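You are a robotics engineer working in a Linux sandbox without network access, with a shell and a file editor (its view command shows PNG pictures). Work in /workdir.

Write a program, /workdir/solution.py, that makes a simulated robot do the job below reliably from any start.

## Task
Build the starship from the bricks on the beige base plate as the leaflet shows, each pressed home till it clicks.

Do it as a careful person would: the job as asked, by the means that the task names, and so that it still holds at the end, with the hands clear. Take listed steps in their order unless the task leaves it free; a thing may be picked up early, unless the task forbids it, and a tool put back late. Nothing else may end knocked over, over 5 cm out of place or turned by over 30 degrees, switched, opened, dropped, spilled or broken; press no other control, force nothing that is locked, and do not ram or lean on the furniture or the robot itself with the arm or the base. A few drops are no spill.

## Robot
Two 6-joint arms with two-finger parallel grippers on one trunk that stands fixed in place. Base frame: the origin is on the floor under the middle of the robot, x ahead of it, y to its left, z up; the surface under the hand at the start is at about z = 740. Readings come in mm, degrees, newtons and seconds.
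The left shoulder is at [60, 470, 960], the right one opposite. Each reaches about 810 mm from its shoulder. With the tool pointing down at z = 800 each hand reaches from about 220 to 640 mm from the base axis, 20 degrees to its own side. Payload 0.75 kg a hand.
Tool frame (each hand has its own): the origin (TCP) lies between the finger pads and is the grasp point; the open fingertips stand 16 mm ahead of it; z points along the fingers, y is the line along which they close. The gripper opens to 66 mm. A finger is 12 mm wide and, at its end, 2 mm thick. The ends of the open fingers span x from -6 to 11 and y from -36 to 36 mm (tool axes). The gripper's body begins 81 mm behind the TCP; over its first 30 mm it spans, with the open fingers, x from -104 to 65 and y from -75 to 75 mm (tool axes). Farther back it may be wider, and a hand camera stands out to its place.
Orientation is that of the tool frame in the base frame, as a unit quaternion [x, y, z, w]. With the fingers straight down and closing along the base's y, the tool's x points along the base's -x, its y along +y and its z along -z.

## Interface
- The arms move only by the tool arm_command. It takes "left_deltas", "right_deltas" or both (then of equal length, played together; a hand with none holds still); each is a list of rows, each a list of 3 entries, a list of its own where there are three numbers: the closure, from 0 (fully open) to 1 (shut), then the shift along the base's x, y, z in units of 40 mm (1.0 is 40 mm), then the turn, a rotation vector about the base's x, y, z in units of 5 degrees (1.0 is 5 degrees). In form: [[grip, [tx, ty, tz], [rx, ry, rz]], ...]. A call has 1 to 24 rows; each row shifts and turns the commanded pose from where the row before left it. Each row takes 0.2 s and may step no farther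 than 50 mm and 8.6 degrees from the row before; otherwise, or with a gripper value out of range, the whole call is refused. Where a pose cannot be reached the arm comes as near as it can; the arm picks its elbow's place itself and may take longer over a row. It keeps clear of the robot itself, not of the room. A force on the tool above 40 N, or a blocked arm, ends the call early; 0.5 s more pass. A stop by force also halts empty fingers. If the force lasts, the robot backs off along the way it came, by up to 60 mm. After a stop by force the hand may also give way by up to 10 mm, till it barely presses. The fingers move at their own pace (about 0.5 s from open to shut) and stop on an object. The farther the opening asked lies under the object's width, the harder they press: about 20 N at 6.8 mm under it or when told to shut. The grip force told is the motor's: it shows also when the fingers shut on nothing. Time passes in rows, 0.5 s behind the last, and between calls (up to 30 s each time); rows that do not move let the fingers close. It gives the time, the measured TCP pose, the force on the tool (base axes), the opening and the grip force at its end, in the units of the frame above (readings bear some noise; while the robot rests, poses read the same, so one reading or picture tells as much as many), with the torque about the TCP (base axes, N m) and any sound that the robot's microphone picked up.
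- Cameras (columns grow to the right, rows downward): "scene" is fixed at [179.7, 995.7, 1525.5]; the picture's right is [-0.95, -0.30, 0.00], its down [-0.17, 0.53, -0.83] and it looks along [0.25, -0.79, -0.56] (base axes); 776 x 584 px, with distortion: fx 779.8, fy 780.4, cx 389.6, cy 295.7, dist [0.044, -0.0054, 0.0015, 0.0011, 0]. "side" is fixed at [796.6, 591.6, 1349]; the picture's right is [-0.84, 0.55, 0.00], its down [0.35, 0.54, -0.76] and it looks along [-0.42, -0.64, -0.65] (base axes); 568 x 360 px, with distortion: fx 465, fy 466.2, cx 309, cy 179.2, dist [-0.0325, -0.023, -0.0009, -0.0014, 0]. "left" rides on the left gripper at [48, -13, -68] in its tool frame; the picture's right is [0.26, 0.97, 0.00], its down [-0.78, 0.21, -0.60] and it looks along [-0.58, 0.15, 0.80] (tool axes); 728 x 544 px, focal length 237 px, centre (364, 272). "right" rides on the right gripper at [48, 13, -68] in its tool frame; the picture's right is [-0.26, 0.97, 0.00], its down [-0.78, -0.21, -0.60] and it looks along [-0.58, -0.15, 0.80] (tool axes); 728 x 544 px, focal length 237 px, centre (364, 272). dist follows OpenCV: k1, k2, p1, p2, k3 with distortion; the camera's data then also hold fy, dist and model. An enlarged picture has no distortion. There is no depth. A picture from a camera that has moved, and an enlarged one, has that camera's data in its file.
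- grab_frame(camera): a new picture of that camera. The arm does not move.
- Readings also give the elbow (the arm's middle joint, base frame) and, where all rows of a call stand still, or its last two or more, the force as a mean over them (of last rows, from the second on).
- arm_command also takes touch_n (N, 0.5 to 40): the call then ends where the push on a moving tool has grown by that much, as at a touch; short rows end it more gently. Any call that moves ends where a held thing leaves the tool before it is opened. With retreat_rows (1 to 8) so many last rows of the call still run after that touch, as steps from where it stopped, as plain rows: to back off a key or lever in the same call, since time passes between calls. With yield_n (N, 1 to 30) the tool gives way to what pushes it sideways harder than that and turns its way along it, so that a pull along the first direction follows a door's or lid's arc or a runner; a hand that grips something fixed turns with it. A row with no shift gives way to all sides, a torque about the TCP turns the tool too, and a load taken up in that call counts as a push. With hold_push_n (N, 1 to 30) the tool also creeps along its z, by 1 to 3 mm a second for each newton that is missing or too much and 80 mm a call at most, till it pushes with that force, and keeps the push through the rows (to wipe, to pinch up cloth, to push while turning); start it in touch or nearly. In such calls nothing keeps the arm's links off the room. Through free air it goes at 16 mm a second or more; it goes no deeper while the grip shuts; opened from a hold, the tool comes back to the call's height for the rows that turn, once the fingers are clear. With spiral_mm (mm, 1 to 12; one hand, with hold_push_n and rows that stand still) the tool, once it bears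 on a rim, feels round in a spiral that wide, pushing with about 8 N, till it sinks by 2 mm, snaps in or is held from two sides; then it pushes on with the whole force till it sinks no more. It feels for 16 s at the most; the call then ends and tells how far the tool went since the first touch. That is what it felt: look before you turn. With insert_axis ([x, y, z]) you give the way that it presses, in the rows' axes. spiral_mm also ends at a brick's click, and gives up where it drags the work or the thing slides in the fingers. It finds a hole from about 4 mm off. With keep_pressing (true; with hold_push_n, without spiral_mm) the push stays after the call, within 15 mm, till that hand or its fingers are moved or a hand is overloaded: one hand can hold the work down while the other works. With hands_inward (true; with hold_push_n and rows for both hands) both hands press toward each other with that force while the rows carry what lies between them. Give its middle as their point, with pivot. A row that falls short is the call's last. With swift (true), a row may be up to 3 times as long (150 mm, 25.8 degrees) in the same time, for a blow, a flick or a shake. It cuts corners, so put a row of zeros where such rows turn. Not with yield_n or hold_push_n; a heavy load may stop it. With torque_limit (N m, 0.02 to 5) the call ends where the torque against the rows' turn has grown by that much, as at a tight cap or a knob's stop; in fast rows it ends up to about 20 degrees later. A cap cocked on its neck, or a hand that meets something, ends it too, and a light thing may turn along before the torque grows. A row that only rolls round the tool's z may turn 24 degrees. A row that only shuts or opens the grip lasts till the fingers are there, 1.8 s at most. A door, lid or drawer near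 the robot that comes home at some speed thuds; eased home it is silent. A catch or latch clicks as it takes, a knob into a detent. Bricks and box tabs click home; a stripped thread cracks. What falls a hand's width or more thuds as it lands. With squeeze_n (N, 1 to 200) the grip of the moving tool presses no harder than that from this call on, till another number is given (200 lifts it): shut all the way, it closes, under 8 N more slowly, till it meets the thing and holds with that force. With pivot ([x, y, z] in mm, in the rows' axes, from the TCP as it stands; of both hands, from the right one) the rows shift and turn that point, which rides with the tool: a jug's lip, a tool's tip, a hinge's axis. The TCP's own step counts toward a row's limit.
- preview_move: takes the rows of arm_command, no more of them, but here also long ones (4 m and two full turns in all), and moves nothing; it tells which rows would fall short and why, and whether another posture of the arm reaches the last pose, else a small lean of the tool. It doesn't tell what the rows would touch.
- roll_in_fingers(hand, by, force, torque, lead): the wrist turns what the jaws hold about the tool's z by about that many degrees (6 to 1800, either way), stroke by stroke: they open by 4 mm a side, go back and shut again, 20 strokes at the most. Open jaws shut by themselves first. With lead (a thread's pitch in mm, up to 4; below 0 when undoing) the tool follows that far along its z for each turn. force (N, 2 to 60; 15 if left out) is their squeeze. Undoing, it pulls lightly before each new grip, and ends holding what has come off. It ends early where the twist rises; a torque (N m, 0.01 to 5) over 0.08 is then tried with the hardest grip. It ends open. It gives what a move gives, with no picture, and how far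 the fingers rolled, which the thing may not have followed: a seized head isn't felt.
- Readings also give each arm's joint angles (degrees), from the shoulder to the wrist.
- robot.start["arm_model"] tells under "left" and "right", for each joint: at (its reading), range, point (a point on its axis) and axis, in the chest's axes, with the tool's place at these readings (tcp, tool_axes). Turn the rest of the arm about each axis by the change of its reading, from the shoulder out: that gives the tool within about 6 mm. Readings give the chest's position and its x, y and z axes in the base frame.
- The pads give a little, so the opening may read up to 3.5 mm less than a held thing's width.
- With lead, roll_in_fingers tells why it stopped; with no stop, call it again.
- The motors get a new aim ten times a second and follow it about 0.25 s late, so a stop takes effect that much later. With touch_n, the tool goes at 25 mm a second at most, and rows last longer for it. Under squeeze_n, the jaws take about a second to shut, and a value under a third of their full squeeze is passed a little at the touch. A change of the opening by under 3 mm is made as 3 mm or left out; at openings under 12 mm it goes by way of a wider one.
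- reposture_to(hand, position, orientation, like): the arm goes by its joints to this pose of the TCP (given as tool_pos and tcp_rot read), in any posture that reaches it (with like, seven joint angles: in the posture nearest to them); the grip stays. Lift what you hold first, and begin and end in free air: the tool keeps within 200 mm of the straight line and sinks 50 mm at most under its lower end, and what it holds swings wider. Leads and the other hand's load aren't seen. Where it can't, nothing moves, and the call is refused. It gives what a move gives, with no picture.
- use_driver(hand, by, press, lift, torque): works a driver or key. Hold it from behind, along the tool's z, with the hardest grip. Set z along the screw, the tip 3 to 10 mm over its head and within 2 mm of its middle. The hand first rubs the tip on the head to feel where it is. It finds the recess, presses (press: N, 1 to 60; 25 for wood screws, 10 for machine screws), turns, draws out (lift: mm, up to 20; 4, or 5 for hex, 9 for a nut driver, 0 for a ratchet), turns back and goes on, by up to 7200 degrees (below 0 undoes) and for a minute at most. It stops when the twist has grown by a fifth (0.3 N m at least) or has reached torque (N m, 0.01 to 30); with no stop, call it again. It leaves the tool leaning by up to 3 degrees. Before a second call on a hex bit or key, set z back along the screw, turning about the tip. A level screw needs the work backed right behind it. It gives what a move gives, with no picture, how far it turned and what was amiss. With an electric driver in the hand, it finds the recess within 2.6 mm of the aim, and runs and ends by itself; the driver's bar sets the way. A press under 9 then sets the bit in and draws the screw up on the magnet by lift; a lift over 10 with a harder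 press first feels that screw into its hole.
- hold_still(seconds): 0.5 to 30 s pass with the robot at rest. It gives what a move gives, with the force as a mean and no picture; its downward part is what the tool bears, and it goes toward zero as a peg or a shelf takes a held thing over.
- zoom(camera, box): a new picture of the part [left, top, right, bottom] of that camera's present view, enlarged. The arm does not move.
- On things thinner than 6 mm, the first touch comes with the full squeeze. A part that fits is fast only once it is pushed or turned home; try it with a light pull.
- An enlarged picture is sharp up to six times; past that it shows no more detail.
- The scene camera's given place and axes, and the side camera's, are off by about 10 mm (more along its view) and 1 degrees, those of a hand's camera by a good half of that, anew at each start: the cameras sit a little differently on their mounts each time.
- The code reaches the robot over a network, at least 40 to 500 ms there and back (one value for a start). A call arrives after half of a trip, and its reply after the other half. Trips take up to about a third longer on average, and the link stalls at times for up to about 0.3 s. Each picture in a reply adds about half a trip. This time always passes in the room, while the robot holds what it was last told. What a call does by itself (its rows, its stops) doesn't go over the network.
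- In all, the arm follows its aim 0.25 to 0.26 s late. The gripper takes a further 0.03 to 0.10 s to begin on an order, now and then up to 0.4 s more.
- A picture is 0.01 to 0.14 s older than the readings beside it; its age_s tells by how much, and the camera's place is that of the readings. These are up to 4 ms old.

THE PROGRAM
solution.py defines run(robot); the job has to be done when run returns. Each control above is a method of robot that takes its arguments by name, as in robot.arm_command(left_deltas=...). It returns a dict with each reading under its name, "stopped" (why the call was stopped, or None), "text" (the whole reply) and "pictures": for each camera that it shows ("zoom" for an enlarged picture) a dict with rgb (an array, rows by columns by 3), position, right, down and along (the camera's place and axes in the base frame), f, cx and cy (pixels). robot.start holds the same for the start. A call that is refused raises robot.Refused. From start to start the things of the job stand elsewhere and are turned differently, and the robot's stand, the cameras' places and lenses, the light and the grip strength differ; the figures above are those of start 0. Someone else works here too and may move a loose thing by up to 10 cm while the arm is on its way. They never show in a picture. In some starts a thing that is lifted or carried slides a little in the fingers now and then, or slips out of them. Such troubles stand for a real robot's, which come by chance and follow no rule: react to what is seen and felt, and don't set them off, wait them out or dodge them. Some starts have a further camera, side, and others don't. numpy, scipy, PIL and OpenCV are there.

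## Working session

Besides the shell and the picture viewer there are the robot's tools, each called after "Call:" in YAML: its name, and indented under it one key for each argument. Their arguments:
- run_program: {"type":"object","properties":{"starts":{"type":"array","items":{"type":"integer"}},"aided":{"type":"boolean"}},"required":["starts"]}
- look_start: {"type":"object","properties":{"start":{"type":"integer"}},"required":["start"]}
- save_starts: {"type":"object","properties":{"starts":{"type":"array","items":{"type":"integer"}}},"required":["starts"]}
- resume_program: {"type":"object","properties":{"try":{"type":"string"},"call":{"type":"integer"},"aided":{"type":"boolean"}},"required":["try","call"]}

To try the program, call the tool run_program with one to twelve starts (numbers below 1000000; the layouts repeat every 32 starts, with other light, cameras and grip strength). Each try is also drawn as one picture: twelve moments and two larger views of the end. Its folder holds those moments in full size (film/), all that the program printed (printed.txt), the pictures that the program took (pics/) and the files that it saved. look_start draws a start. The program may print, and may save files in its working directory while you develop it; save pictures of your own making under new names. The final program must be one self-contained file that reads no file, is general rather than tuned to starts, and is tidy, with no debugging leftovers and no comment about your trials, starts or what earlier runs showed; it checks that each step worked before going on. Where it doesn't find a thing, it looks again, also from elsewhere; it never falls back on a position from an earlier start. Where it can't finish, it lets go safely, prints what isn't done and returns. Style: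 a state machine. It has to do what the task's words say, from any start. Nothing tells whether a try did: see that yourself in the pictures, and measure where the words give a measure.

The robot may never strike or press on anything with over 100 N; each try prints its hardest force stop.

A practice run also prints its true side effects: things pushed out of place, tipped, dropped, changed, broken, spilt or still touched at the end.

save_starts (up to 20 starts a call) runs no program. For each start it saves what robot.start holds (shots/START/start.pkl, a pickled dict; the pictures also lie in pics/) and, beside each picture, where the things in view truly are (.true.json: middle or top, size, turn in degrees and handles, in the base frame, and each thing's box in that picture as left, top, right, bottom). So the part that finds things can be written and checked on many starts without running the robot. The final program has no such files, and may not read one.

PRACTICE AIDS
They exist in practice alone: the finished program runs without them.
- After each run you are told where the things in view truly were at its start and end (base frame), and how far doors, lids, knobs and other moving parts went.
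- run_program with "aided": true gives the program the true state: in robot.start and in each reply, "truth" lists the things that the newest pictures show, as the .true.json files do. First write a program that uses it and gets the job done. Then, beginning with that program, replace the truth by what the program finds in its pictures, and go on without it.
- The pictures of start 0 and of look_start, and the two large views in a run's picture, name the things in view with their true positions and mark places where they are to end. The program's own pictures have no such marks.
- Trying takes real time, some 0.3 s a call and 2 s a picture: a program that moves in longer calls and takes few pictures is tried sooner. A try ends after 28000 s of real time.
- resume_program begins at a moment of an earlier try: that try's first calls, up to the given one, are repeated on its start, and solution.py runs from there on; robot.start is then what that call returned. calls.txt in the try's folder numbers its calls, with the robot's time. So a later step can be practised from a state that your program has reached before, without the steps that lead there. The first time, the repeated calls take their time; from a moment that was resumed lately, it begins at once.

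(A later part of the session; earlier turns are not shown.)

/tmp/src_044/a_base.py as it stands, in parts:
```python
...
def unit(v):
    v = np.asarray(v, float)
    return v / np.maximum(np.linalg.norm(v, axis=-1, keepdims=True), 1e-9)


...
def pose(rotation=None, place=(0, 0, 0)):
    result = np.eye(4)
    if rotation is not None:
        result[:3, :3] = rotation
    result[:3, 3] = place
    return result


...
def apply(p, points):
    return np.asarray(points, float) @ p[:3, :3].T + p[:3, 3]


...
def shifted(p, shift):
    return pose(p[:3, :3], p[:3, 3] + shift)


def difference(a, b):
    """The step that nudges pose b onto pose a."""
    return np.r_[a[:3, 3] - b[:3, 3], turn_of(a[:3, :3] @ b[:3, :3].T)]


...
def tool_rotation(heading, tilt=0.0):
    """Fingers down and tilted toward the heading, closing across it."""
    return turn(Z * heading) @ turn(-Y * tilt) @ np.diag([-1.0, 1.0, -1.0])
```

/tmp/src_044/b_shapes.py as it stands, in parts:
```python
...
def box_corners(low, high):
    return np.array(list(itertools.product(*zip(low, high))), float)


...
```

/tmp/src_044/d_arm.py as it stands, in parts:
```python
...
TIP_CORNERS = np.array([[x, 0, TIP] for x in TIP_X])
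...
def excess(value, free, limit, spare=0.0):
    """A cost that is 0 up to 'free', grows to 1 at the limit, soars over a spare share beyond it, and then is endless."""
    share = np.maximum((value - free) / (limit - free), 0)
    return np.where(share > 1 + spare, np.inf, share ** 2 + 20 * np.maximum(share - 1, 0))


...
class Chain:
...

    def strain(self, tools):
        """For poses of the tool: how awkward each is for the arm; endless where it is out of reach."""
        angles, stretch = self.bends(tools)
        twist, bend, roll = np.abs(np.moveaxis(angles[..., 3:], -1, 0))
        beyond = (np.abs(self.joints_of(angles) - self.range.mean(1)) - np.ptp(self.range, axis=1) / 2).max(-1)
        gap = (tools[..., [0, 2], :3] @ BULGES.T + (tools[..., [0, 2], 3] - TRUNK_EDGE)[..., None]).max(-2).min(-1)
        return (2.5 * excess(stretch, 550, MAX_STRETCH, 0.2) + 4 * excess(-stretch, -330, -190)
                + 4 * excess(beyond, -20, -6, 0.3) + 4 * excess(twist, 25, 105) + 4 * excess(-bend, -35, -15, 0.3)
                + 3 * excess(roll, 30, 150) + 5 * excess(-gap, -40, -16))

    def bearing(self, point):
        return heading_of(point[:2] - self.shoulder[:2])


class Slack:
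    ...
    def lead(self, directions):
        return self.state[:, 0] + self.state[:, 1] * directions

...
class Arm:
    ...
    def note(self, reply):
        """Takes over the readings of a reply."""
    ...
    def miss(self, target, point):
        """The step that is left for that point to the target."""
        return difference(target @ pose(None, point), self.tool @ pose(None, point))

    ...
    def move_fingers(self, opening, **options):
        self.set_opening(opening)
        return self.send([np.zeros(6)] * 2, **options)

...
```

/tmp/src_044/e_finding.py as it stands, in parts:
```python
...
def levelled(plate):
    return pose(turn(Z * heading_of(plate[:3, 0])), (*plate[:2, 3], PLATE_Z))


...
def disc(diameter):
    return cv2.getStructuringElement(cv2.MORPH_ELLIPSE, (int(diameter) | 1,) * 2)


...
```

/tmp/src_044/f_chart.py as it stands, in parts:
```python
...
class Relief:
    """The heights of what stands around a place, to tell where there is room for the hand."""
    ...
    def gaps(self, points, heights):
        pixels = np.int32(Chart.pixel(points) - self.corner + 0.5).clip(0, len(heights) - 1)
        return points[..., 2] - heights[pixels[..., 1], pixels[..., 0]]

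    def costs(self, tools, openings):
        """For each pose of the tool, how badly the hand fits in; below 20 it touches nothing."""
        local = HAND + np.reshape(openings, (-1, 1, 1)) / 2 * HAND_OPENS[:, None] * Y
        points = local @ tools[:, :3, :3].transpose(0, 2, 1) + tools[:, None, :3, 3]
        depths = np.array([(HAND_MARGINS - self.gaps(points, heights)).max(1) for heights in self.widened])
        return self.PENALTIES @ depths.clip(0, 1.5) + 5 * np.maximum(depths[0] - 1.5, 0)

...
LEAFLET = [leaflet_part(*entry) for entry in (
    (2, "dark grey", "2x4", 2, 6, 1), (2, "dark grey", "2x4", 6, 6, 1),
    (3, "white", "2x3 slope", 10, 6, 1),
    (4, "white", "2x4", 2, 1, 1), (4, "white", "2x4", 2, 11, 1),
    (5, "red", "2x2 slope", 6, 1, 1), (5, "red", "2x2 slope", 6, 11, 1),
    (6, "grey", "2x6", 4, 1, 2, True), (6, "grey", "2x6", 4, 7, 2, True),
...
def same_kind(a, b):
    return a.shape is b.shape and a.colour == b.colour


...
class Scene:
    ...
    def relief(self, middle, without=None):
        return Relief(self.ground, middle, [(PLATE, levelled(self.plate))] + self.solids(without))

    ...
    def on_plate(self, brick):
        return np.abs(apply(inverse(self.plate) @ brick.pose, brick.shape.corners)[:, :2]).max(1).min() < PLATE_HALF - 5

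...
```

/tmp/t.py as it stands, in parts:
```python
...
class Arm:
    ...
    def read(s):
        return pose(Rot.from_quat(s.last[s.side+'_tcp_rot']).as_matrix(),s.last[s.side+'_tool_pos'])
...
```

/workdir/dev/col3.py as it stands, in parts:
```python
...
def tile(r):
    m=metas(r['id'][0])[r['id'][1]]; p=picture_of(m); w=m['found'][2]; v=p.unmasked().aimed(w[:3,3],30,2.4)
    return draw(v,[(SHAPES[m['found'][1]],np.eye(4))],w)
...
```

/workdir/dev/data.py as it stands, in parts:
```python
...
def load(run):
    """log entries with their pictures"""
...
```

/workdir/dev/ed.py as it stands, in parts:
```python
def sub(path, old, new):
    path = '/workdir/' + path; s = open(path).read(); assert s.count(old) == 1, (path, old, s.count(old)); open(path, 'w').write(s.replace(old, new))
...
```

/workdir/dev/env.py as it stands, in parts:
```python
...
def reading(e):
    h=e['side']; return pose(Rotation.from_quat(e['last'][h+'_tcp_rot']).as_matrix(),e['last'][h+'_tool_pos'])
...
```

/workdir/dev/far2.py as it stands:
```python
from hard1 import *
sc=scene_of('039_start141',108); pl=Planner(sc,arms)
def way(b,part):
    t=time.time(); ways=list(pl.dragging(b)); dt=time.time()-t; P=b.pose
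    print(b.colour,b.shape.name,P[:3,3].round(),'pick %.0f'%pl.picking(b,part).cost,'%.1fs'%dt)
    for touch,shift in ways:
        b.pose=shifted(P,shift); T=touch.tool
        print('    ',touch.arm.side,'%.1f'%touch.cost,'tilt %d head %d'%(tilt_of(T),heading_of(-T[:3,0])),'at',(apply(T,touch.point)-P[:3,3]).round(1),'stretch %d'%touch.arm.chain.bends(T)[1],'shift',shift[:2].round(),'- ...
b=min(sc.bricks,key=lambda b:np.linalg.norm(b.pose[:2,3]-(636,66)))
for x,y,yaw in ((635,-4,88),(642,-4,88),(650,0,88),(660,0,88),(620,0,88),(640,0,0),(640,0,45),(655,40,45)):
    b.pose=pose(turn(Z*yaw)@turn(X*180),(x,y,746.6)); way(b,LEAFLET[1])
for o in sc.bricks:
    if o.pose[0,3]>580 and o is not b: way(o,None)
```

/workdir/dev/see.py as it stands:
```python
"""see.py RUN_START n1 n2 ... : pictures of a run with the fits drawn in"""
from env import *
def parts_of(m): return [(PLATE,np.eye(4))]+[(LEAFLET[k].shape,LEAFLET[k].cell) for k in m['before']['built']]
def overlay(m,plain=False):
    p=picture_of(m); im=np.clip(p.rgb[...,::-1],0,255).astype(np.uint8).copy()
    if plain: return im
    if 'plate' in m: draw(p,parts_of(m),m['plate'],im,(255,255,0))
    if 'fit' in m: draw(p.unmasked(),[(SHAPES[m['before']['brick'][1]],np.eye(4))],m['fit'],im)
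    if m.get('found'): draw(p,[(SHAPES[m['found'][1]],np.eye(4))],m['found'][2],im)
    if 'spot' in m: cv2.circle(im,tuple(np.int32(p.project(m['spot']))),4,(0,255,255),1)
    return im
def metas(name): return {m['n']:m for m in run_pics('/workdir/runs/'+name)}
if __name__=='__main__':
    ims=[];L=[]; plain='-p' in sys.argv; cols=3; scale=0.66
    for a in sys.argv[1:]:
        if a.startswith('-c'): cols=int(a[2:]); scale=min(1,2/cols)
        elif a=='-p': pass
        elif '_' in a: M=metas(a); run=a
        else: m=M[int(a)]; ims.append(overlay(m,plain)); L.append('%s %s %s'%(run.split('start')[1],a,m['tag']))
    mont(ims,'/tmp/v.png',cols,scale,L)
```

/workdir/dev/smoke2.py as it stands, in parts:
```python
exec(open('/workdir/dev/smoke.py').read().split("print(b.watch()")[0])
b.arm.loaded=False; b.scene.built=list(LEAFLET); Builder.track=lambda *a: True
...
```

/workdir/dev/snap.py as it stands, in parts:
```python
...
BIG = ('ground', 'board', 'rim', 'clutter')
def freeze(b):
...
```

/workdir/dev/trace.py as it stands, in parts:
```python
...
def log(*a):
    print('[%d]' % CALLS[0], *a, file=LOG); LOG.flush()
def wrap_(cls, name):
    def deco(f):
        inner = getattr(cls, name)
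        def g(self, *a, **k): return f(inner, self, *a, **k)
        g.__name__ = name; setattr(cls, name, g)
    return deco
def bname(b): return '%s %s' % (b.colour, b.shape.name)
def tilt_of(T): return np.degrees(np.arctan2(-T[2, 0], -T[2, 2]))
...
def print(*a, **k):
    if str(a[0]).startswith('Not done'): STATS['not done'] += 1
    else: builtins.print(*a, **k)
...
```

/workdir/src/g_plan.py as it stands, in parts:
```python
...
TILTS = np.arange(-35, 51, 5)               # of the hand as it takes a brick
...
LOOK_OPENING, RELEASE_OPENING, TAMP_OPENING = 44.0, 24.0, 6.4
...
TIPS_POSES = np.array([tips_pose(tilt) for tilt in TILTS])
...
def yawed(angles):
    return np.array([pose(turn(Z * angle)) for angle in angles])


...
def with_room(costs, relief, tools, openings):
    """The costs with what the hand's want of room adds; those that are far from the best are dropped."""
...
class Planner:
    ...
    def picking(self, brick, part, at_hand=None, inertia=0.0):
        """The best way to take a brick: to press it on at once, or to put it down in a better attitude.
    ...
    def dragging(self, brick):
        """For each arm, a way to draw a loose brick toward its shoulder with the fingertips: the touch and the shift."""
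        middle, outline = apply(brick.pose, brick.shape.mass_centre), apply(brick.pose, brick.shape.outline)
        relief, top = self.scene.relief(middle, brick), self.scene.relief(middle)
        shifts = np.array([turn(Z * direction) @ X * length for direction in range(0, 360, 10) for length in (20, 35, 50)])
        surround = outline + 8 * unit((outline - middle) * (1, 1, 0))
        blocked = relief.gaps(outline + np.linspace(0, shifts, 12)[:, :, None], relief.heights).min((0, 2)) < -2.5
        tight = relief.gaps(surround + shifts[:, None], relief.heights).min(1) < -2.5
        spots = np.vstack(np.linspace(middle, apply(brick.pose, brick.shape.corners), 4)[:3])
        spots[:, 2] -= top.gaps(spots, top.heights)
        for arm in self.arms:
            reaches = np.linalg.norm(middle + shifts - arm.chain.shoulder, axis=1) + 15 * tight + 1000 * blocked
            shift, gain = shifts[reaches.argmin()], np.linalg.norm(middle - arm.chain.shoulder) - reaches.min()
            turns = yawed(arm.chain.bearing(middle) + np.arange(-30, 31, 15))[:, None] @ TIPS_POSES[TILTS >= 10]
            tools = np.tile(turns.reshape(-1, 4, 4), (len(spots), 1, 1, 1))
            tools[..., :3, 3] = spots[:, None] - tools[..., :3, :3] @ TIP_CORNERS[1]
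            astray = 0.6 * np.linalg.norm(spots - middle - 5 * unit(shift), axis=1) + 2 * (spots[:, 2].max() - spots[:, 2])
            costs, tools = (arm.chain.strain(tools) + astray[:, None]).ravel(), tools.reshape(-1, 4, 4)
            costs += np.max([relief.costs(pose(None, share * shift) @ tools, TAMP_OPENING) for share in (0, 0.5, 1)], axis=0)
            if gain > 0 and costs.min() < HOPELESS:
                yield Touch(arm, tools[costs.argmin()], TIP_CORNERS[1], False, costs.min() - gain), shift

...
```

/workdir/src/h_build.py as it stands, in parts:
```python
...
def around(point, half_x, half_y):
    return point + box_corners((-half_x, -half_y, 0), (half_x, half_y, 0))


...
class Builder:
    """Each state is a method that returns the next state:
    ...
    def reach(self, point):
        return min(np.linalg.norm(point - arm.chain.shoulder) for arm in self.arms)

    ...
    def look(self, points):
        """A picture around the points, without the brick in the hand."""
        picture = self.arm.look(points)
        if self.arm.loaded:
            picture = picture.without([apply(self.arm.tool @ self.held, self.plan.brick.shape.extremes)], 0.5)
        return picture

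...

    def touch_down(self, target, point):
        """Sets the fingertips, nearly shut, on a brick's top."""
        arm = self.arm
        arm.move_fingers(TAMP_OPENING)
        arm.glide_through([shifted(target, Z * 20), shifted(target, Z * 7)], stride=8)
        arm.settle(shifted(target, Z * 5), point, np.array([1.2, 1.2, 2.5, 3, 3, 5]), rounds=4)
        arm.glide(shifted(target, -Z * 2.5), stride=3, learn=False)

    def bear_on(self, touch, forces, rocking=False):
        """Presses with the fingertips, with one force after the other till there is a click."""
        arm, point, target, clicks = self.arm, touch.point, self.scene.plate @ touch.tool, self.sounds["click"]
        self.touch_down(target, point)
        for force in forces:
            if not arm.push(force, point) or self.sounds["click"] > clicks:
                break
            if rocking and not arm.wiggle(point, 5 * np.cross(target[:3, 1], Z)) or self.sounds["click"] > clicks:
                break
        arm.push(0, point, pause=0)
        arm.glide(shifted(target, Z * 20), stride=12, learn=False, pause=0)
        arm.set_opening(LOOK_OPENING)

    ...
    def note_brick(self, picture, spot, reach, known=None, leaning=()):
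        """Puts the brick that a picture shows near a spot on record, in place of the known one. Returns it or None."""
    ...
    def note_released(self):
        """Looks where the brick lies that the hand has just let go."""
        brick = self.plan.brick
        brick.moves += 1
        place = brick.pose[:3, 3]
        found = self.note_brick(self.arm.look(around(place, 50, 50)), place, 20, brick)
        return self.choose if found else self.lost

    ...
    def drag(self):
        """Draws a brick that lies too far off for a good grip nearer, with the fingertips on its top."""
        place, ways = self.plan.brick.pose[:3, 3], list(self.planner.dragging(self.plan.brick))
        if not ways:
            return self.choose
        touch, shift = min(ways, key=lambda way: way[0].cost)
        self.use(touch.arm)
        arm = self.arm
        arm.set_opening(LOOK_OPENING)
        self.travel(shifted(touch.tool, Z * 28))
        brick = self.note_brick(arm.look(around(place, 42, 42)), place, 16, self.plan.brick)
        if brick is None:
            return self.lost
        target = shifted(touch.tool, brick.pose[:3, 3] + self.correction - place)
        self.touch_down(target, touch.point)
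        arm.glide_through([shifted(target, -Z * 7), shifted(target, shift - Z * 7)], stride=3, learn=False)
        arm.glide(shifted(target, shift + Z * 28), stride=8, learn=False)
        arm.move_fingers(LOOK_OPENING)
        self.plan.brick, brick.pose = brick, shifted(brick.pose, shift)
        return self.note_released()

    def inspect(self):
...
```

```bash
cd /workdir; cat > /tmp/edit3.py <<'EOF'
import sys
sys.path.insert(0, "/workdir/dev")
from ed import sub
sub("src/d_arm.py", '''    def strain(self, tools):
        """For poses of the tool: how awkward each is for the arm; endless where it is out of reach."""''',
'''    def strain(self, tools, spare=0.3):
        """For poses of the tool: how awkward each is for the arm; endless where it is out of reach.
        With more to spare, the joints may go closer to their stops."""''')
sub("src/d_arm.py", "4 * excess(beyond, -20, -6, 0.3)", "4 * excess(beyond, -20, -6, spare)")
sub("src/g_plan.py", '''            turns = yawed(arm.chain.bearing(middle) + np.arange(-30, 31, 15))[:, None] @ TIPS_POSES[TILTS >= 10]
            tools = np.tile(turns.reshape(-1, 4, 4), (len(spots), 1, 1, 1))
''', '''            turns = [pose(tool_rotation(arm.chain.bearing(middle) + swing, tilt))
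                     for swing in (0, 10, -10, 25, -25) for tilt in (*range(15, 45, 5), *range(45, 51))]
            tools = np.tile(turns, (len(spots), 1, 1, 1))
''')
sub("src/g_plan.py", "(arm.chain.strain(tools) + astray[:, None])", "(arm.chain.strain(tools, 0.45) + astray[:, None])")
sub("src/g_plan.py", "np.vstack(np.linspace(middle, apply(brick.pose, brick.shape.corners), 4)[:3])", "np.vstack(np.linspace(middle, apply(brick.pose, brick.shape.corners), 5)[:4])")
EOF
python3 /tmp/edit3.py; cd dev; sed -i "s/'stretch %d'%touch.arm.chain.bends(T)\[1\]/'stretch %d j2 %.1f'%(touch.arm.chain.bends(T)[1],touch.arm.chain.solve(T)[1])/" far2.py; python3 far2.py; python3 - <<'EOF'
import pickle,glob,numpy as np
rows=[]
for f in glob.glob('/workdir/runs/03[6-9]*/moves.pkl')+glob.glob('/workdir/runs/04*/moves.pkl'):
    for m in pickle.load(open(f,'rb')):
        if m['end'][1]>67.3: rows.append((round(m['end'][1],1),round(m['aim'][1],1),m['ok'],m['tag'],f.split('/')[3],m['n']))
rows.sort(reverse=True); print(len(rows)); [print(r) for r in rows[:14]]
EOF
```

```text
dark grey 2x4 [635.  -4. 747.] pick 197 0.5s
     left 25.0 tilt 47 head -49 at [-5.5 12.1  4.8] stretch 586 j2 69.9 shift [-9. 49.] -> 74
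     right -1.7 tilt 47 head 39 at [ -6.3 -11.7   4.8] stretch 578 j2 67.1 shift [ -9. -49.] -> 72
dark grey 2x4 [642.  -4. 747.] pick inf 0.4s
     right 4.4 tilt 47 head 38 at [ -6.3 -11.7   4.8] stretch 583 j2 68.9 shift [-17. -47.] -> 74
dark grey 2x4 [650.   0. 747.] pick inf 0.5s
dark grey 2x4 [660.   0. 747.] pick inf 0.4s
dark grey 2x4 [620.   0. 747.] pick 183 0.4s
     left -4.3 tilt 47 head -39 at [-5.5 12.1  4.8] stretch 569 j2 64.6 shift [ 9. 49.] -> 70
     right 2.2 tilt 47 head 50 at [ -6.3 -11.7   4.8] stretch 572 j2 65.4 shift [  9. -49.] -> 80
dark grey 2x4 [640.   0. 747.] pick inf 0.4s
     right 11.2 tilt 47 head 39 at [-11.9  -5.9   4.8] stretch 583 j2 68.9 shift [ -9. -49.] -> 63
dark grey 2x4 [640.   0. 747.] pick 196 0.4s
     right 20.4 tilt 47 head 39 at [ -4.2 -12.6   4.8] stretch 585 j2 69.6 shift [ -0. -50.] -> 60
dark grey 2x4 [655.  40. 747.] pick 176 0.4s
white 2x4 [ 585. -173.  754.] pick 11 0.4s
     right -44.0 tilt 20 head 29 at [-2.5 -3.7  6.5] stretch 533 j2 50.1 shift [-43. -25.] -> 7
red 2x2 slope [617. 134. 748.] pick 42 0.5s
     left -10.0 tilt 29 head -31 at [-0.9  3.4  7.9] stretch 547 j2 55.0 shift [ 9. 49.] -> 38
white 2x3 slope [589. 295. 750.] pick 9 0.5s
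     left -38.5 tilt 14 head -18 at [-5.7 -3.8  9.3] stretch 504 j2 44.4 shift [-47.  17.] -> 9
22
(np.float64(70.1), np.float64(69.5), True, 'release', '036_start66', 371)
(np.float64(70.1), np.float64(68.8), False, 'release', '036_start66', 317)
(np.float64(69.5), np.float64(66.8), True, 'weigh', '036_start119', 1376)
(np.float64(68.7), np.float64(69.9), True, 'dropped', '036_start119', 1349)
(np.float64(68.7), np.float64(69.3), True, 'lost', '036_start119', 1350)
(np.float64(68.6), np.float64(68.1), True, 'lost', '036_start106', 176)
(np.float64(68.5), np.float64(65.3), True, 'weigh', '036_start119', 145)
(np.float64(68.3), np.float64(66.0), True, 'weigh', '043_start215', 595)
(np.float64(68.2), np.float64(74.7), True, 'approach', '036_start106', 172)
(np.float64(68.2), np.float64(65.2), True, 'weigh', '036_start77', 147)
(np.float64(68.1), np.float64(81.2), True, 'tamp', '036_start66', 387)
(np.float64(67.6), np.float64(66.9), True, 'grasp', '042_start219', 161)
(np.float64(67.6), np.float64(66.0), True, 'grasp', '042_start219', 166)
(np.float64(67.6), np.float64(66.0), True, 'grasp', '042_start219', 165)
```

```bash
cd /workdir; cat > /tmp/edit4.py <<'EOF'
import sys
sys.path.insert(0, "/workdir/dev")
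from ed import sub
sub("src/g_plan.py", '''        surround = outline + 8 * unit((outline - middle) * (1, 1, 0))
        blocked = relief.gaps(outline + np.linspace(0, shifts, 12)[:, :, None], relief.heights).min((0, 2)) < -2.5
        tight = relief.gaps(surround + shifts[:, None], relief.heights).min(1) < -2.5
''', '''        outward, paths = unit((outline - middle) * (1, 1, 0)), np.linspace(0.2 * shifts, shifts, 9)[:, :, None]
        blocked = relief.gaps(outline - 1.5 * outward + paths, relief.heights).min((0, 2)) < -2.5
        tight = relief.gaps(outline + 8 * outward + paths[-1], relief.heights).min(1) < -2.5
''')
EOF
python3 /tmp/edit4.py; cd dev; python3 far2.py | head -16
cat > mkfresh.py <<'EOF'
"""mkfresh.py START CALL: a resume with a fresh Builder"""
from env import *
exec(open('/workdir/dev/snap.py').read())
class R: start=pickle.load(open('/workdir/shots/%s/start.pkl'%sys.argv[1],'rb'))
b=Builder(R()); call=int(sys.argv[2])
open('/workdir/dev/_resume.py','w').write('\nRESUME_CALL, FIRST = %d, %r\nRESUME = %r\n'%(call,'fresh',base64.b64encode(zlib.compress(pickle.dumps(('fresh',freeze(b),{n:getattr(b.scene,n) for n in BIG})))).decode()))
EOF
python3 mkfresh.py 301 157
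cat > exp45.py <<'EOF'

# the far brick of 044_start301; then forced drags of other bricks
def fresh(self):
    for arm in self.arms:
        arm.note(dict(arm.robot.start, heard=None)); arm.aim, arm.aim_guessed = arm.joints + arm.slack.lead(0), True
    return self.calibrate_cameras
def lay_out(self):
    s = self.scene
    s.plate = max(s.plate @ yawed((0, 90, 180, 270)), key=lambda p: p[:2, 0] @ (0.19, 0.98)); s.built = [LEAFLET[0]]; self.home = levelled(s.plate)
    s.bricks = [b for b in s.bricks if not s.on_plate(b)]
    return self.choose
Builder.fresh, Builder.lay_out = fresh, lay_out
@wrap_(Scene, 'missing')
def _(inner, self): return [s for s in inner(self) if s.name != '2x4']
@wrap_(Scene, 'surplus')
def _(inner, self, kind):
    return inner(self, kind) + (not self.built and same_kind(kind, LEAFLET[0]))
@wrap_(Planner, 'dragging')
def _(inner, self, brick):
    ways = list(inner(self, brick)); BEFORE[:] = [brick.pose]
    for t, s in ways: log('   way', bname(brick), brick.pose[:3, 3], t.arm.side, '%.1f' % t.cost, 'tilt %d' % tilt_of(t.tool), 'shift', s)
    return ways
BEFORE = []
@wrap_(Builder, 'touch_down')
def _(inner, self, target, point):
    inner(self, target, point); log('   touched', self.arm.miss(target, point), 'J', self.arm.joints, 'F', self.arm.reading('force'))
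    if TAG[0] == 'drag': self.arm.look(apply(target, box_corners((-30, -30, 0), (30, 30, 30))))
@wrap_(Arm, 'glide_through')
def _(inner, self, targets, *a, **k):
    r = inner(self, targets, *a, **k)
    if TAG[0] == 'drag' and len(targets) == 2 and k.get('stride') == 3:
        log('   dragged', r, self.miss(targets[-1], TIP_CORNERS[1]), 'F', self.reading('force')); self.look(apply(self.tool, box_corners((-30, -30, 0), (30, 30, 30))))
    return r
FORCED = [(617, 134), (589, 295), (287, -265), (324, -386), (554, 40)]
@wrap_(Builder, 'choose')
def _(inner, self):
    if BEFORE:
        P = BEFORE.pop(); b = min(self.scene.bricks, key=lambda b: np.linalg.norm(b.pose[:3, 3] - P[:3, 3]) + 1000 * (not same_kind(b, self.plan.brick))); print('drag', bname(b), P[:3, 3], difference(b.pose, P))
    if len(self.scene.built) < 2: return inner(self)
    if not FORCED: return self.finish
    xy = FORCED.pop(0); b = min(self.scene.bricks, key=lambda b: np.linalg.norm(b.pose[:2, 3] - xy))
    self.plan = self.planner.picking(b, None); return self.drag
EOF
cd ..; ./build.sh dev/snap.py dev/trace.py dev/guard.py dev/_resume.py dev/exp45.py
```

```text
dark grey 2x4 [635.  -4. 747.] pick 197 0.4s
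     left 25.0 tilt 47 head -49 at [-5.5 12.1  4.8] stretch 586 j2 69.9 shift [-9. 49.] -> 74
     right -1.7 tilt 47 head 39 at [ -6.3 -11.7   4.8] stretch 578 j2 67.1 shift [ -9. -49.] -> 72
dark grey 2x4 [642.  -4. 747.] pick inf 0.4s
     right 4.4 tilt 47 head 38 at [ -6.3 -11.7   4.8] stretch 583 j2 68.9 shift [-17. -47.] -> 74
dark grey 2x4 [650.   0. 747.] pick inf 0.4s
dark grey 2x4 [660.   0. 747.] pick inf 0.4s
dark grey 2x4 [620.   0. 747.] pick 183 0.4s
     left -4.3 tilt 47 head -39 at [-5.5 12.1  4.8] stretch 569 j2 64.6 shift [ 9. 49.] -> 70
     right 2.2 tilt 47 head 50 at [ -6.3 -11.7   4.8] stretch 572 j2 65.4 shift [  9. -49.] -> 80
dark grey 2x4 [640.   0. 747.] pick inf 0.4s
     right 11.2 tilt 47 head 39 at [-11.9  -5.9   4.8] stretch 583 j2 68.9 shift [ -9. -49.] -> 63
dark grey 2x4 [640.   0. 747.] pick 196 0.4s
     right 20.4 tilt 47 head 39 at [ -4.2 -12.6   4.8] stretch 585 j2 69.6 shift [ -0. -50.] -> 60
dark grey 2x4 [655.  40. 747.] pick 176 0.4s
     left 1.3 tilt 47 head -35 at [-12.6  -4.2   4.8] stretch 576 j2 66.6 shift [-32.  38.] -> 53
2905 solution.py
```

Call:
resume_program:
  try: "044_start301"
  call: 157

```text
start 301: the program ran to its end; ended at 1485 s after 420 calls; force stops 0; side effects: none; picture: runs/046_start301/film.png
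truly, at the start (base frame, mm): beige base plate middle [467.0, -60.0, 751.0], turned -102.0 degrees; dark grey two-by-four brick middle [340.0, -38.0, 755.0], turned -11.0 degrees; dark grey two-by-four brick middle [636.0, 66.0, 746.0], turned 90.0 degrees; white two-by-three sloped brick middle [287.0, -265.0, 746.0], turned -47.0 degrees; white two-by-four brick middle [530.0, -251.0, 755.0], turned 87.0 degrees; white two-by-four brick middle [585.0, -178.0, 755.0], turned 82.0 degrees; red two-by-two sloped brick middle [429.0, 124.0, 755.0], turned -92.0 degrees; red two-by-two sloped brick middle [281.0, -215.0, 746.0], turned -19.0 degrees; grey two-by-six brick middle [303.0, -119.0, 746.0], turned -84.0 degrees; grey two-by-six brick middle [483.0, 120.0, 755.0], turned 87.0 degrees; black two-by-two brick middle [427.0, 172.0, 755.0], turned -90.0 degrees; white two-by-three brick middle [533.0, -307.0, 755.0], turned -31.0 degrees; white two-by-two sloped brick middle [517.0, 160.0, 755.0], turned -99.0 degrees; black round brick middle [324.0, -386.0, 746.0], turned -85.0 degrees; black round brick middle [480.0, 188.0, 755.0], turned 95.0 degrees; red two-by-four brick middle [554.0, 40.0, 755.0], turned -175.0 degrees
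truly, at the end (base frame, mm): 
drag red 2x4 [635.    0.8 746.5] [ -81.9   44.     7.3  133.3 -121.     0. ]
drag dark grey 2x4 [635.7  -4.4 746.5] [ 4.5  0.9  0.  -0.   0.   9.9]
drag dark grey 2x4 [640.2  -3.4 746.5] [ 6.7  1.8 -0.  -0.  -0.  13.8]
EXC choose  2859, in _
    if t - PROGRESS[1] > (800 if n else 1100): raise RuntimeError('no progress')
                                               ^^^^^^^^^^^^^^^^^^^^^^^^^^^^^^^^^
RuntimeError: no progress

CRASH , self, *a, **k)
                                 ~^^^^^^^^^^^^^^^^^^^^^^
  File "solution.py", line 2859, in _
    if t - PROGRESS[1] > (800 if n else 1100): raise RuntimeError('no progress')
                                               ^^^^^^^^^^^^^^^^^^^^^^^^^^^^^^^^^
RuntimeError: no progress

built 1 t=1484 real=1772 grasp=0 missed=0 set_down=0 dropped=0 lost=3 search=2 regrip=0 land=0 hook=0 level=0 press=0 lift_off=0 tug=0 tamp=0 stop=0
```

```bash
cd /workdir; grep -v "   id \|text " runs/046_start301/log.txt | cut -c1-220 | head -90; grep " id .*\[6[2-9]" runs/046_start301/log.txt | cut -c1-160
```

```text
[157] resumed; joints off by [-15.   31.4 -20.4   1.5 -49.5 -52.5] ['stopped', 'text', 'time', 'left_tool_pos', 'left_tcp_rot', 'left_force', 'left_mean force', 'left_ft_torque', 'left_grip_width', 'left_grip_force', 'le
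[159] CALIBRATE_CAMERAS t=273 
[160]      resync
[162]      travel miss [-3.6  1.2 -5.1  0.2  1.1  0.1] joints [ 16. -19. 124.  -0.  74.  16.]
[163]      resync
[167]    camera True [-5.7 -2.6 10.8  0.1  0.4  0.1]
[170]    camera True [-0.8  1.1  4.5  0.2  0.3 -0. ]
[170] CALIBRATE_ARMS t=286 
[196] SURVEY t=342 [-0.6 -0.2  0.2 -0.1  1.7 -2.5] [ 0.2 -0.1  0.2  1.  -1.2 -3.3]
[221] SEARCH t=382 
[223]    find_plate True [-0.2  0.1  0.1 -0.4 -0.1  0.1]
[223] SURVEY t=386 [-0.6 -0.2  0.2 -0.1  1.7 -2.5] [ 0.2 -0.1  0.2  1.  -1.2 -3.3]
[224]      travel miss [-3.6  0.  -4.9 -0.   1.4 -0. ] joints [  1. -22. 121.  -1.  81.  -0.]
[247]      travel miss [-2.9  1.4 -5.3  0.1  1.1  0.2] joints [  1. -23. 121.   0.  80.  -1.]
[248] IDENTIFY t=428 
[281]      travel miss [-3.  -3.9 -4.6 -0.8  0.4 -0.1] joints [ 52.   3. 131. -12.  37.  44.]
[293]      travel miss [-5.4 -3.3 -6.3 -0.3  1.1  0.2] joints [ 22.  -7. 143. -13.  35.  47.]
[297]      travel miss [-2.4 -1.9 -5.4 -0.3  1.2  0.1] joints [ 16. -19. 124.  -1.  75.  20.]
[307]      travel miss [-2.7 -3.2 -6.2 -0.9  0.7 -0.1] joints [ 47.  -2. 137. -12.  36.  45.]
[308] CHOOSE t=614 built 1, loose 18 drift [0. 0. 0.]
[308] DRAG t=614 
[308]    way dark grey 2x4 [635.    0.8 746.5] left 9.2 tilt 47 shift [-8.7 49.2  0. ]
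[308]    way dark grey 2x4 [635.    0.8 746.5] right 4.1 tilt 47 shift [ -8.7 -49.2   0. ]
[313]    settle True 1 [-0.9  0.2  0.  -0.4 -0.2  0.3]
[314]    touched [-1.2 -0.2 -1.  -0.   0.1 -0.1] J [38.7 68.4 43.2 -0.2 22.5  2.1] F [-7.1, -6.3, 5.3]
[316]    dragged True [-0.7 -1.9  0.1 -0.2 -0.1 -0.1] F [8.1, 5.2, -4.1]
[320] LOST t=637 
[320] SURVEY t=637 [-0.6 -0.2  0.2 -0.1  1.7 -2.5] [ 0.2 -0.1  0.2  1.  -1.2 -3.3]
[322] IDENTIFY t=646 
[324] CHOOSE t=650 built 1, loose 17 drift [0. 0. 0.]
[324] SEARCH t=650 
[326]    find_plate True [ 0.  -0.2 -0.5  0.  -0.1 -0.1]
[326] SURVEY t=656 [-0.6 -0.2  0.2 -0.1  1.7 -2.5] [ 0.2 -0.1  0.2  1.  -1.2 -3.3]
[327]      travel miss [-4.2 -1.1 -6.7 -0.1  1.6 -0.4] joints [  2. -23. 121.  -1.  81.   5.]
[333]      travel miss [ 2.6 -2.9 -6.3 -0.4  0.4 -0.3] joints [ 36.  33.  55. -12.  78.  41.]
[342]      travel miss [ 0.4 -0.5 -6.8  0.2  0.4 -0.3] joints [38. 29. 56.  0. 93. 41.]
[351] IDENTIFY t=698 
[359]      travel miss [-6.4 -2.6 -4.9 -0.4  1.  -0.1] joints [  9.  -4. 140.  13.  36. -46.]
[363]      travel miss [-5.5 -3.4 -5.  -0.4  0.6  0.1] joints [ 34.   1. 134.  12.  37. -44.]
[367]      travel miss [-3.9 -3.8 -4.1 -0.5  0.6 -0.2] joints [ 42.   6. 128.  11.  38. -43.]
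[371]      travel miss [-4.4 -2.5 -3.5 -0.4  0.1 -0. ] joints [ 49.  19. 107.   9.  46. -40.]
[374]      travel miss [-2.9 -3.  -6.5 -0.6  1.1 -0.1] joints [ 16. -19. 123.  -1.  75.  20.]
[404]      travel miss [-5.1 -2.1 -6.2 -0.4  1.2 -0.2] joints [ 14.  -1. 134.  11.  39. -44.]
[410]      travel miss [-4.2 -1.9 -4.9 -0.6  1.2 -0.1] joints [ 16. -19. 124.  -1.  75.  19.]
[422]      travel miss [-5.1  1.3 -6.4  0.1  0.8 -0.1] joints [-13.  -1. 133.  11.  39. -44.]
[424]      travel miss [-2.6  0.5 -6.3  0.   0.7  0.1] joints [ -7.  14. 112.   9.  45. -39.]
[430]      travel miss [-4.4 -2.4 -6.3 -0.5  1.1 -0. ] joints [ 16. -19. 123.  -1.  75.  20.]
[432]      travel miss [-4.9 -0.4 -5.3  0.2  1.1  0. ] joints [ 11.  -2. 134. -11.  36.  43.]
[438]      travel miss [-4.  -0.6 -6.  -0.6  1.2 -0.2] joints [ 16. -19. 124.  -1.  75.  19.]
[440]      travel miss [ 2.3  2.2 -6.1  0.5  0.2  0.2] joints [ 32.  48.  56. -19.  52.  46.]
[446]      travel miss [ 0.9 -2.9 -6.3 -0.5  0.3 -0.2] joints [ 40.  39.  66.   7.  65. -34.]
[447] CHOOSE t=1052 built 1, loose 17 drift [ 0.  -0.2 -0.1]
[447] DRAG t=1052 
[447]    way dark grey 2x4 [635.7  -4.4 746.5] right -0.9 tilt 47 shift [ -8.7 -49.2   0. ]
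[451]    settle True 0 [-0.9  0.4 -1.1  0.3  0.   0.1]
[452]    touched [-0.3 -0.2 -0.6 -0.1  0.2  0.1] J [38.1 67.1 45.9  0.1 20.9  1.8] F [-6.4, -5.9, 5.0]
[454]    dragged True [-0.7 -0.9  1.6  0.2  0.   0. ] F [8.2, 4.4, -4.1]
[458] LOST t=1077 
[458] SURVEY t=1077 [-0.6 -0.2  0.2 -0.1  1.7 -2.5] [ 0.2 -0.1  0.2  1.  -1.2 -3.3]
[460] IDENTIFY t=1086 
[465]      travel miss [-3.4 -1.8 -5.9 -0.6  1.7 -0.2] joints [ 16. -19. 124.  -1.  75.  19.]
[479]      travel miss [-5.2 -2.7 -5.7 -0.6  1.4  0.1] joints [ 16. -19. 124.  -1.  75.  20.]
[481]      travel miss [-0.6  1.7 -7.1  0.4  0.3  0. ] joints [ 44.  47.  58. -16.  54.  44.]
[485]      travel miss [-2.7 -0.3 -6.7 -0.1  0.6 -0.1] joints [  9.  53.  53.  29.  50. -52.]
[493]      travel miss [-3.6 -2.7 -6.8 -0.5  1.6 -0.4] joints [ 16. -19. 124.  -1.  75.  19.]
[499]      travel miss [-0.6 -1.9  8.5 -0.3 -0.4 -0.3] joints [ 38.  52.  56. -26.  47.  53.]
[505]      travel miss [-4.6 -0.9 -6.3 -0.7  1.4 -0.3] joints [ 16. -19. 124.  -1.  75.  19.]
[511]      travel miss [-0.2 -0.7 -7.1 -0.5  0.7  0. ] joints [ 40.  39.  67.   6.  65. -34.]
[512] CHOOSE t=1274 built 1, loose 17 drift [ 0.  -0.2 -0.1]
[512] DRAG t=1274 
[512]    way dark grey 2x4 [640.2  -3.4 746.5] right 12.1 tilt 47 shift [ -8.7 -49.2   0. ]
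[517]    settle True 1 [ 0.2 -0.4 -1.4 -0.1 -0.1  0.1]
[518]    touched [-0.6 -1.2 -0.8 -0.3  0.1 -0.1] J [38.  69.7 40.5  0.4 23.7  1.6] F [-4.6, -2.7, 3.5]
[520]    dragged True [2.  0.6 2.8 0.1 0.  0.1] F [8.5, 5.6, -4.4]
[524] LOST t=1298 
[524] SURVEY t=1298 [-0.6 -0.2  0.2 -0.1  1.7 -2.5] [ 0.2 -0.1  0.2  1.  -1.2 -3.3]
[525]      resync
[528] IDENTIFY t=1310 
[534]      travel miss [-2.8 -1.5 -5.2 -0.5  1.6 -0. ] joints [ 16. -19. 124.  -1.  75.  20.]
[538]      travel miss [-0.1  0.5  7.7 -0.1 -0.2  0.1] joints [ 37.  49.  57. -14.  55.  42.]
[544]      travel miss [-0.8  2.   5.7  0.3 -0.   0.2] joints [ 22.  48.  55.   8.  66. -35.]
[554]      travel miss [-3.5 -1.2 -4.9  0.1  1.1  0.1] joints [ 17. -19. 124.  -0.  72.  18.]
[560]      travel miss [ 1.9  0.9  5.6  0.3 -0.4  0.2] joints [ 14.  57.  53.  43.  44. -64.]
[579] CHOOSE t=1484 built 1, loose 17 drift [ 0.  -0.2 -0.1]
[579] Traceback (most recent call last):
  File "solution.py", line 2820, in _
    try: r = inner(self)
             ~~~~~^^^^^^
  File "solution.py", line 2365, in choose
    if not self.again("choose", 25):
[276]    id 276 [634.  13. 746.] dark grey 2x4 0.88 [  1.  -11.7   1.1] down [-0.  0.  1.] 1.7s
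[310]    id 310 [635.   1. 747.] dark grey 2x4 0.91 [-1.   1.6 -0.2] down [-0.  0.  1.] 1.5s
[320]    id 320 [625. -47. 746.] none 5.5s
[324]    id 324 [625. -47. 746.] none 1.6s
[399]    id 399 [635.   4. 746.] dark grey 2x4 0.88 [ 1.  -8.5  0.5] down [0. 0. 1.] 1.7s
[413]    id 413 [667. 612. 754.] none 6.4s
[441]    id 441 [669. 172. 754.] none 6.5s
[449]    id 449 [636.  -4. 747.] dark grey 2x4 0.91 [ 0.1 -0.9 -0.1] down [-0.  0.  1.] 1.9s
[458]    id 458 [627. -55. 747.] none 4.9s
[462]    id 462 [627. -55. 746.] none 1.5s
[464]    id 464 [641.  -6. 746.] dark grey 2x4 0.93 [-0.4  4.5 -0.1] down [-0.  0.  1.] 1.7s
[496]    id 496 [665. 162. 754.] none 6.0s
[498]    id 498 [679.  40. 746.] none 6.3s
[500]    id 500 [666. 115. 754.] none 6.1s
[514]    id 514 [640.  -3. 747.] dark grey 2x4 0.91 [-0.1  2.6 -0.1] down [-0.  0.  1.] 1.5s
[524]    id 524 [631. -50. 747.] none 5.5s
[531]    id 531 [631. -50. 746.] none 5.9s
[533]    id 533 [650.  -4. 746.] dark grey 2x4 0.92 [-2.7  3.6  0.3] down [-0.  0.  1.] 1.4s
[569]    id 569 [665. 163. 754.] none 5.9s
[573]    id 573 [669. 101. 754.] none 1.9s
[575]    id 575 [676.  77. 754.] none 1.8s
```

```bash
cd /workdir/dev; python3 see.py -c4 046_start301 310 315 317 320 449 453 455 458 514 519 521 524
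```

```text
(no output)
```

View /tmp/v.png

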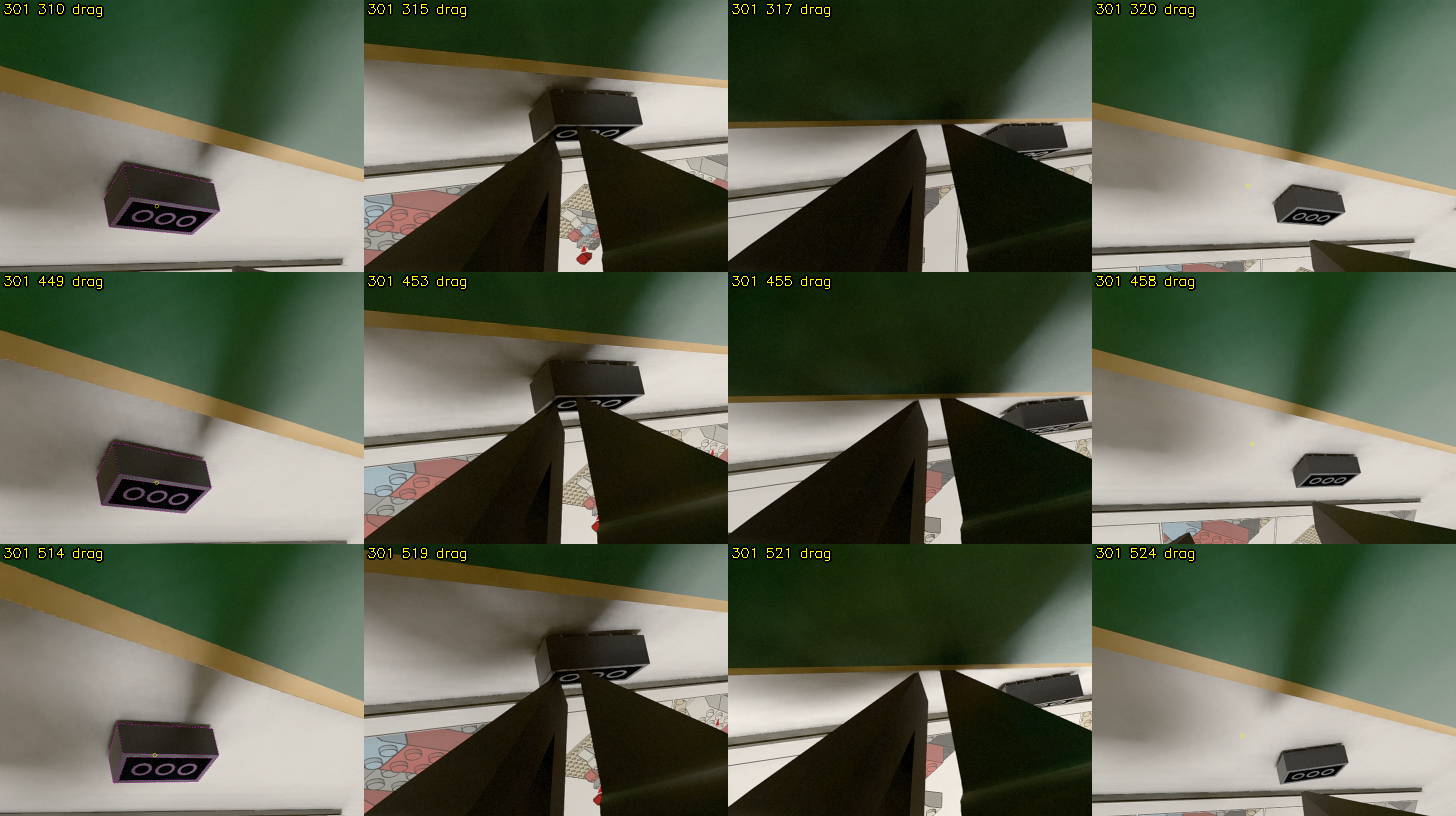

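```bash
cd /workdir; sed -n '304,309p' runs/046_start301/calls.txt; cat > /tmp/edit5.py <<'EOF'
import sys
sys.path.insert(0, "/workdir/dev")
from ed import sub
sub("src/g_plan.py", '''        spots = np.vstack(np.linspace(middle, apply(brick.pose, brick.shape.corners), 5)[:4])
        spots[:, 2] -= top.gaps(spots, top.heights)
''', '''        spots = middle + np.mgrid[-20:21:2, -20:21:2, :1].reshape(3, -1).T
        spots = spots[top.gaps(spots, cv2.erode(top.heights, disc(12))) < 0]
        spots[:, 2] -= top.gaps(spots, top.heights)
''')
sub("src/g_plan.py", '''        relief, top = self.scene.relief(middle, brick), self.scene.relief(middle)
''', '''        relief, top = self.scene.relief(middle, brick), Relief(0 * self.scene.ground, middle, [(brick.shape, brick.pose)])
''')
sub("src/g_plan.py", '''            costs += np.max([relief.costs(pose(None, share * shift) @ tools, TAMP_OPENING) for share in (0, 0.5, 1)], axis=0)
''', '''            costs = np.max([with_room(costs, relief, pose(None, share * shift) @ tools, 0.0) for share in (0, 0.5, 1)], axis=0)
''')
sub("src/g_plan.py", "spots = spots[top.gaps(spots, cv2.erode(top.heights, disc(12))) < 0]", "spots = spots[top.gaps(spots, cv2.erode(top.heights, disc(12))) < 20]")
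sub("src/h_build.py", '''    def touch_down(self, target, point):
        """Sets the fingertips, nearly shut, on a brick's top."""
        arm = self.arm
        arm.move_fingers(TAMP_OPENING)
''', '''    def touch_down(self, target, point, opening):
        """Sets the fingertips on a brick's top."""
        arm = self.arm
        arm.move_fingers(opening)
''')
sub("src/h_build.py", "        self.touch_down(target, point)\n", "        self.touch_down(target, point, TAMP_OPENING)\n")
sub("src/h_build.py", "        self.touch_down(target, touch.point)\n", "        self.touch_down(target, touch.point, 0.0)\n")
sub("src/h_build.py", '''        self.plan.brick, brick.pose = brick, shifted(brick.pose, shift)
        return self.note_released()
''', '''        spots = brick.pose[:3, 3] + np.outer((1, 0, 0.5), shift)
        found = any(self.note_brick(arm.look(around(spot, 50, 50)), spot, 20, brick) for spot in spots)
        return self.choose if found else self.lost
''')
sub("dev/exp45.py", "def _(inner, self, target, point):\n    inner(self, target, point);", "def _(inner, self, target, point, o):\n    inner(self, target, point, o);")
sub("dev/exp45.py", "    if len(self.scene.built) < 2: return inner(self)\n", "    if not DONE and self.tries['drag'] < 3:\n        r = inner(self)\n        if r.__name__ == 'drag' or r.__name__ == 'inspect': return r\n")
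sub("dev/exp45.py", "BEFORE = []\n", """BEFORE = []; DONE = []
@wrap_(Builder, 'set_down')
def _(inner, self):
    DONE.append(1); print('set down', bname(self.plan.brick)); return inner(self)
Builder.lost = lambda self: (print('lost'), BEFORE.clear(), DONE.append(1), self.choose)[-1]
""")
EOF
python3 /tmp/edit5.py; sed -n '/def dragging/,/def in_the_way/p' src/g_plan.py; grep -n "def disc" -A4 src/*.py; cd dev; python3 far2.py; python3 mkresume.py 046_start301 308 choose; sed -i 's/^RESUME_CALL, FIRST = 308/RESUME_CALL, FIRST = 306/' _resume.py; cd ..; ./build.sh dev/snap.py dev/trace.py dev/_resume.py dev/exp45.py
```

```text
304 611.3 s reposture_to
305 614.5 s arm_command
306 614.5 s zoom
307 621.6 s arm_command
308 621.7 s zoom
309 624.4 s arm_command
    def dragging(self, brick):
        """For each arm, a way to draw a loose brick toward its shoulder with the fingertips: the touch and the shift."""
        middle, outline = apply(brick.pose, brick.shape.mass_centre), apply(brick.pose, brick.shape.outline)
        relief, top = self.scene.relief(middle, brick), Relief(0 * self.scene.ground, middle, [(brick.shape, brick.pose)])
        shifts = np.array([turn(Z * direction) @ X * length for direction in range(0, 360, 10) for length in (20, 35, 50)])
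        outward, paths = unit((outline - middle) * (1, 1, 0)), np.linspace(0.2 * shifts, shifts, 9)[:, :, None]
        blocked = relief.gaps(outline - 1.5 * outward + paths, relief.heights).min((0, 2)) < -2.5
        tight = relief.gaps(outline + 8 * outward + paths[-1], relief.heights).min(1) < -2.5
        spots = middle + np.mgrid[-20:21:2, -20:21:2, :1].reshape(3, -1).T
        spots = spots[top.gaps(spots, cv2.erode(top.heights, disc(12))) < 20]
        spots[:, 2] -= top.gaps(spots, top.heights)
        for arm in self.arms:
            reaches = np.linalg.norm(middle + shifts - arm.chain.shoulder, axis=1) + 15 * tight + 1000 * blocked
            shift, gain = shifts[reaches.argmin()], np.linalg.norm(middle - arm.chain.shoulder) - reaches.min()
            turns = [pose(tool_rotation(arm.chain.bearing(middle) + swing, tilt))
                     for swing in (0, 10, -10, 25, -25) for tilt in (*range(15, 45, 5), *range(45, 51))]
            tools = np.tile(turns, (len(spots), 1, 1, 1))
            tools[..., :3, 3] = spots[:, None] - tools[..., :3, :3] @ TIP_CORNERS[1]
            astray = 0.6 * np.linalg.norm(spots - middle - 5 * unit(shift), axis=1) + 2 * (spots[:, 2].max() - spots[:, 2])
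            costs, tools = (arm.chain.strain(tools, 0.45) + astray[:, None]).ravel(), tools.reshape(-1, 4, 4)
            costs = np.max([with_room(costs, relief, pose(None, share * shift) @ tools, 0.0) for share in (0, 0.5, 1)], axis=0)
            if gain > 0 and costs.min() < HOPELESS:
                yield Touch(arm, tools[costs.argmin()], TIP_CORNERS[1], False, costs.min() - gain), shift

    def in_the_way(self, brick, part):
src/e_finding.py:27:def disc(diameter):
src/e_finding.py-28-    return cv2.getStructuringElement(cv2.MORPH_ELLIPSE, (int(diameter) | 1,) * 2)
src/e_finding.py-29-
src/e_finding.py-30-
src/e_finding.py-31-def is_green(rgb):
dark grey 2x4 [635.  -4. 747.] pick 197 0.1s
     right 2.9 tilt 47 head 39 at [ -4.  -10.    4.8] stretch 581 j2 68.0 shift [ -9. -49.] -> 72
dark grey 2x4 [642.  -4. 747.] pick inf 0.0s
     right 9.9 tilt 47 head 38 at [ -4.  -10.    4.8] stretch 586 j2 69.9 shift [-17. -47.] -> 74
dark grey 2x4 [650.   0. 747.] pick inf 0.0s
dark grey 2x4 [660.   0. 747.] pick inf 0.0s
dark grey 2x4 [620.   0. 747.] pick 183 0.2s
     left -0.6 tilt 47 head -39 at [-2.  12.   4.8] stretch 572 j2 65.3 shift [ 9. 49.] -> 70
     right 3.7 tilt 47 head 50 at [ -4.  -10.    4.8] stretch 575 j2 66.2 shift [  9. -49.] -> 80
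dark grey 2x4 [640.   0. 747.] pick inf 0.1s
     right 16.1 tilt 47 head 39 at [-12.   -4.    4.8] stretch 585 j2 69.3 shift [ -9. -49.] -> 63
dark grey 2x4 [640.   0. 747.] pick 196 0.1s
     right 20.2 tilt 47 head 39 at [-8.  -8.   4.8] stretch 585 j2 69.5 shift [ -0. -50.] -> 60
dark grey 2x4 [655.  40. 747.] pick 176 0.1s
     left 3.1 tilt 47 head -35 at [-6.   0.   4.8] stretch 579 j2 67.5 shift [-32.  38.] -> 53
white 2x4 [ 585. -173.  754.] pick 11 0.1s
     right -44.1 tilt 20 head 29 at [-4.  -4.   6.5] stretch 531 j2 49.8 shift [-43. -25.] -> 7
red 2x2 slope [617. 134. 748.] pick 42 0.1s
     left -9.2 tilt 29 head -31 at [ 0.6 -1.   7.9] stretch 550 j2 55.8 shift [ 9. 49.] -> 38
white 2x3 slope [589. 295. 750.] pick 9 0.1s
     left -38.8 tilt 14 head -18 at [-4.5 -5.5 10. ] stretch 506 j2 44.6 shift [-47.  17.] -> 9
choose 13847 364868
2898 solution.py
```

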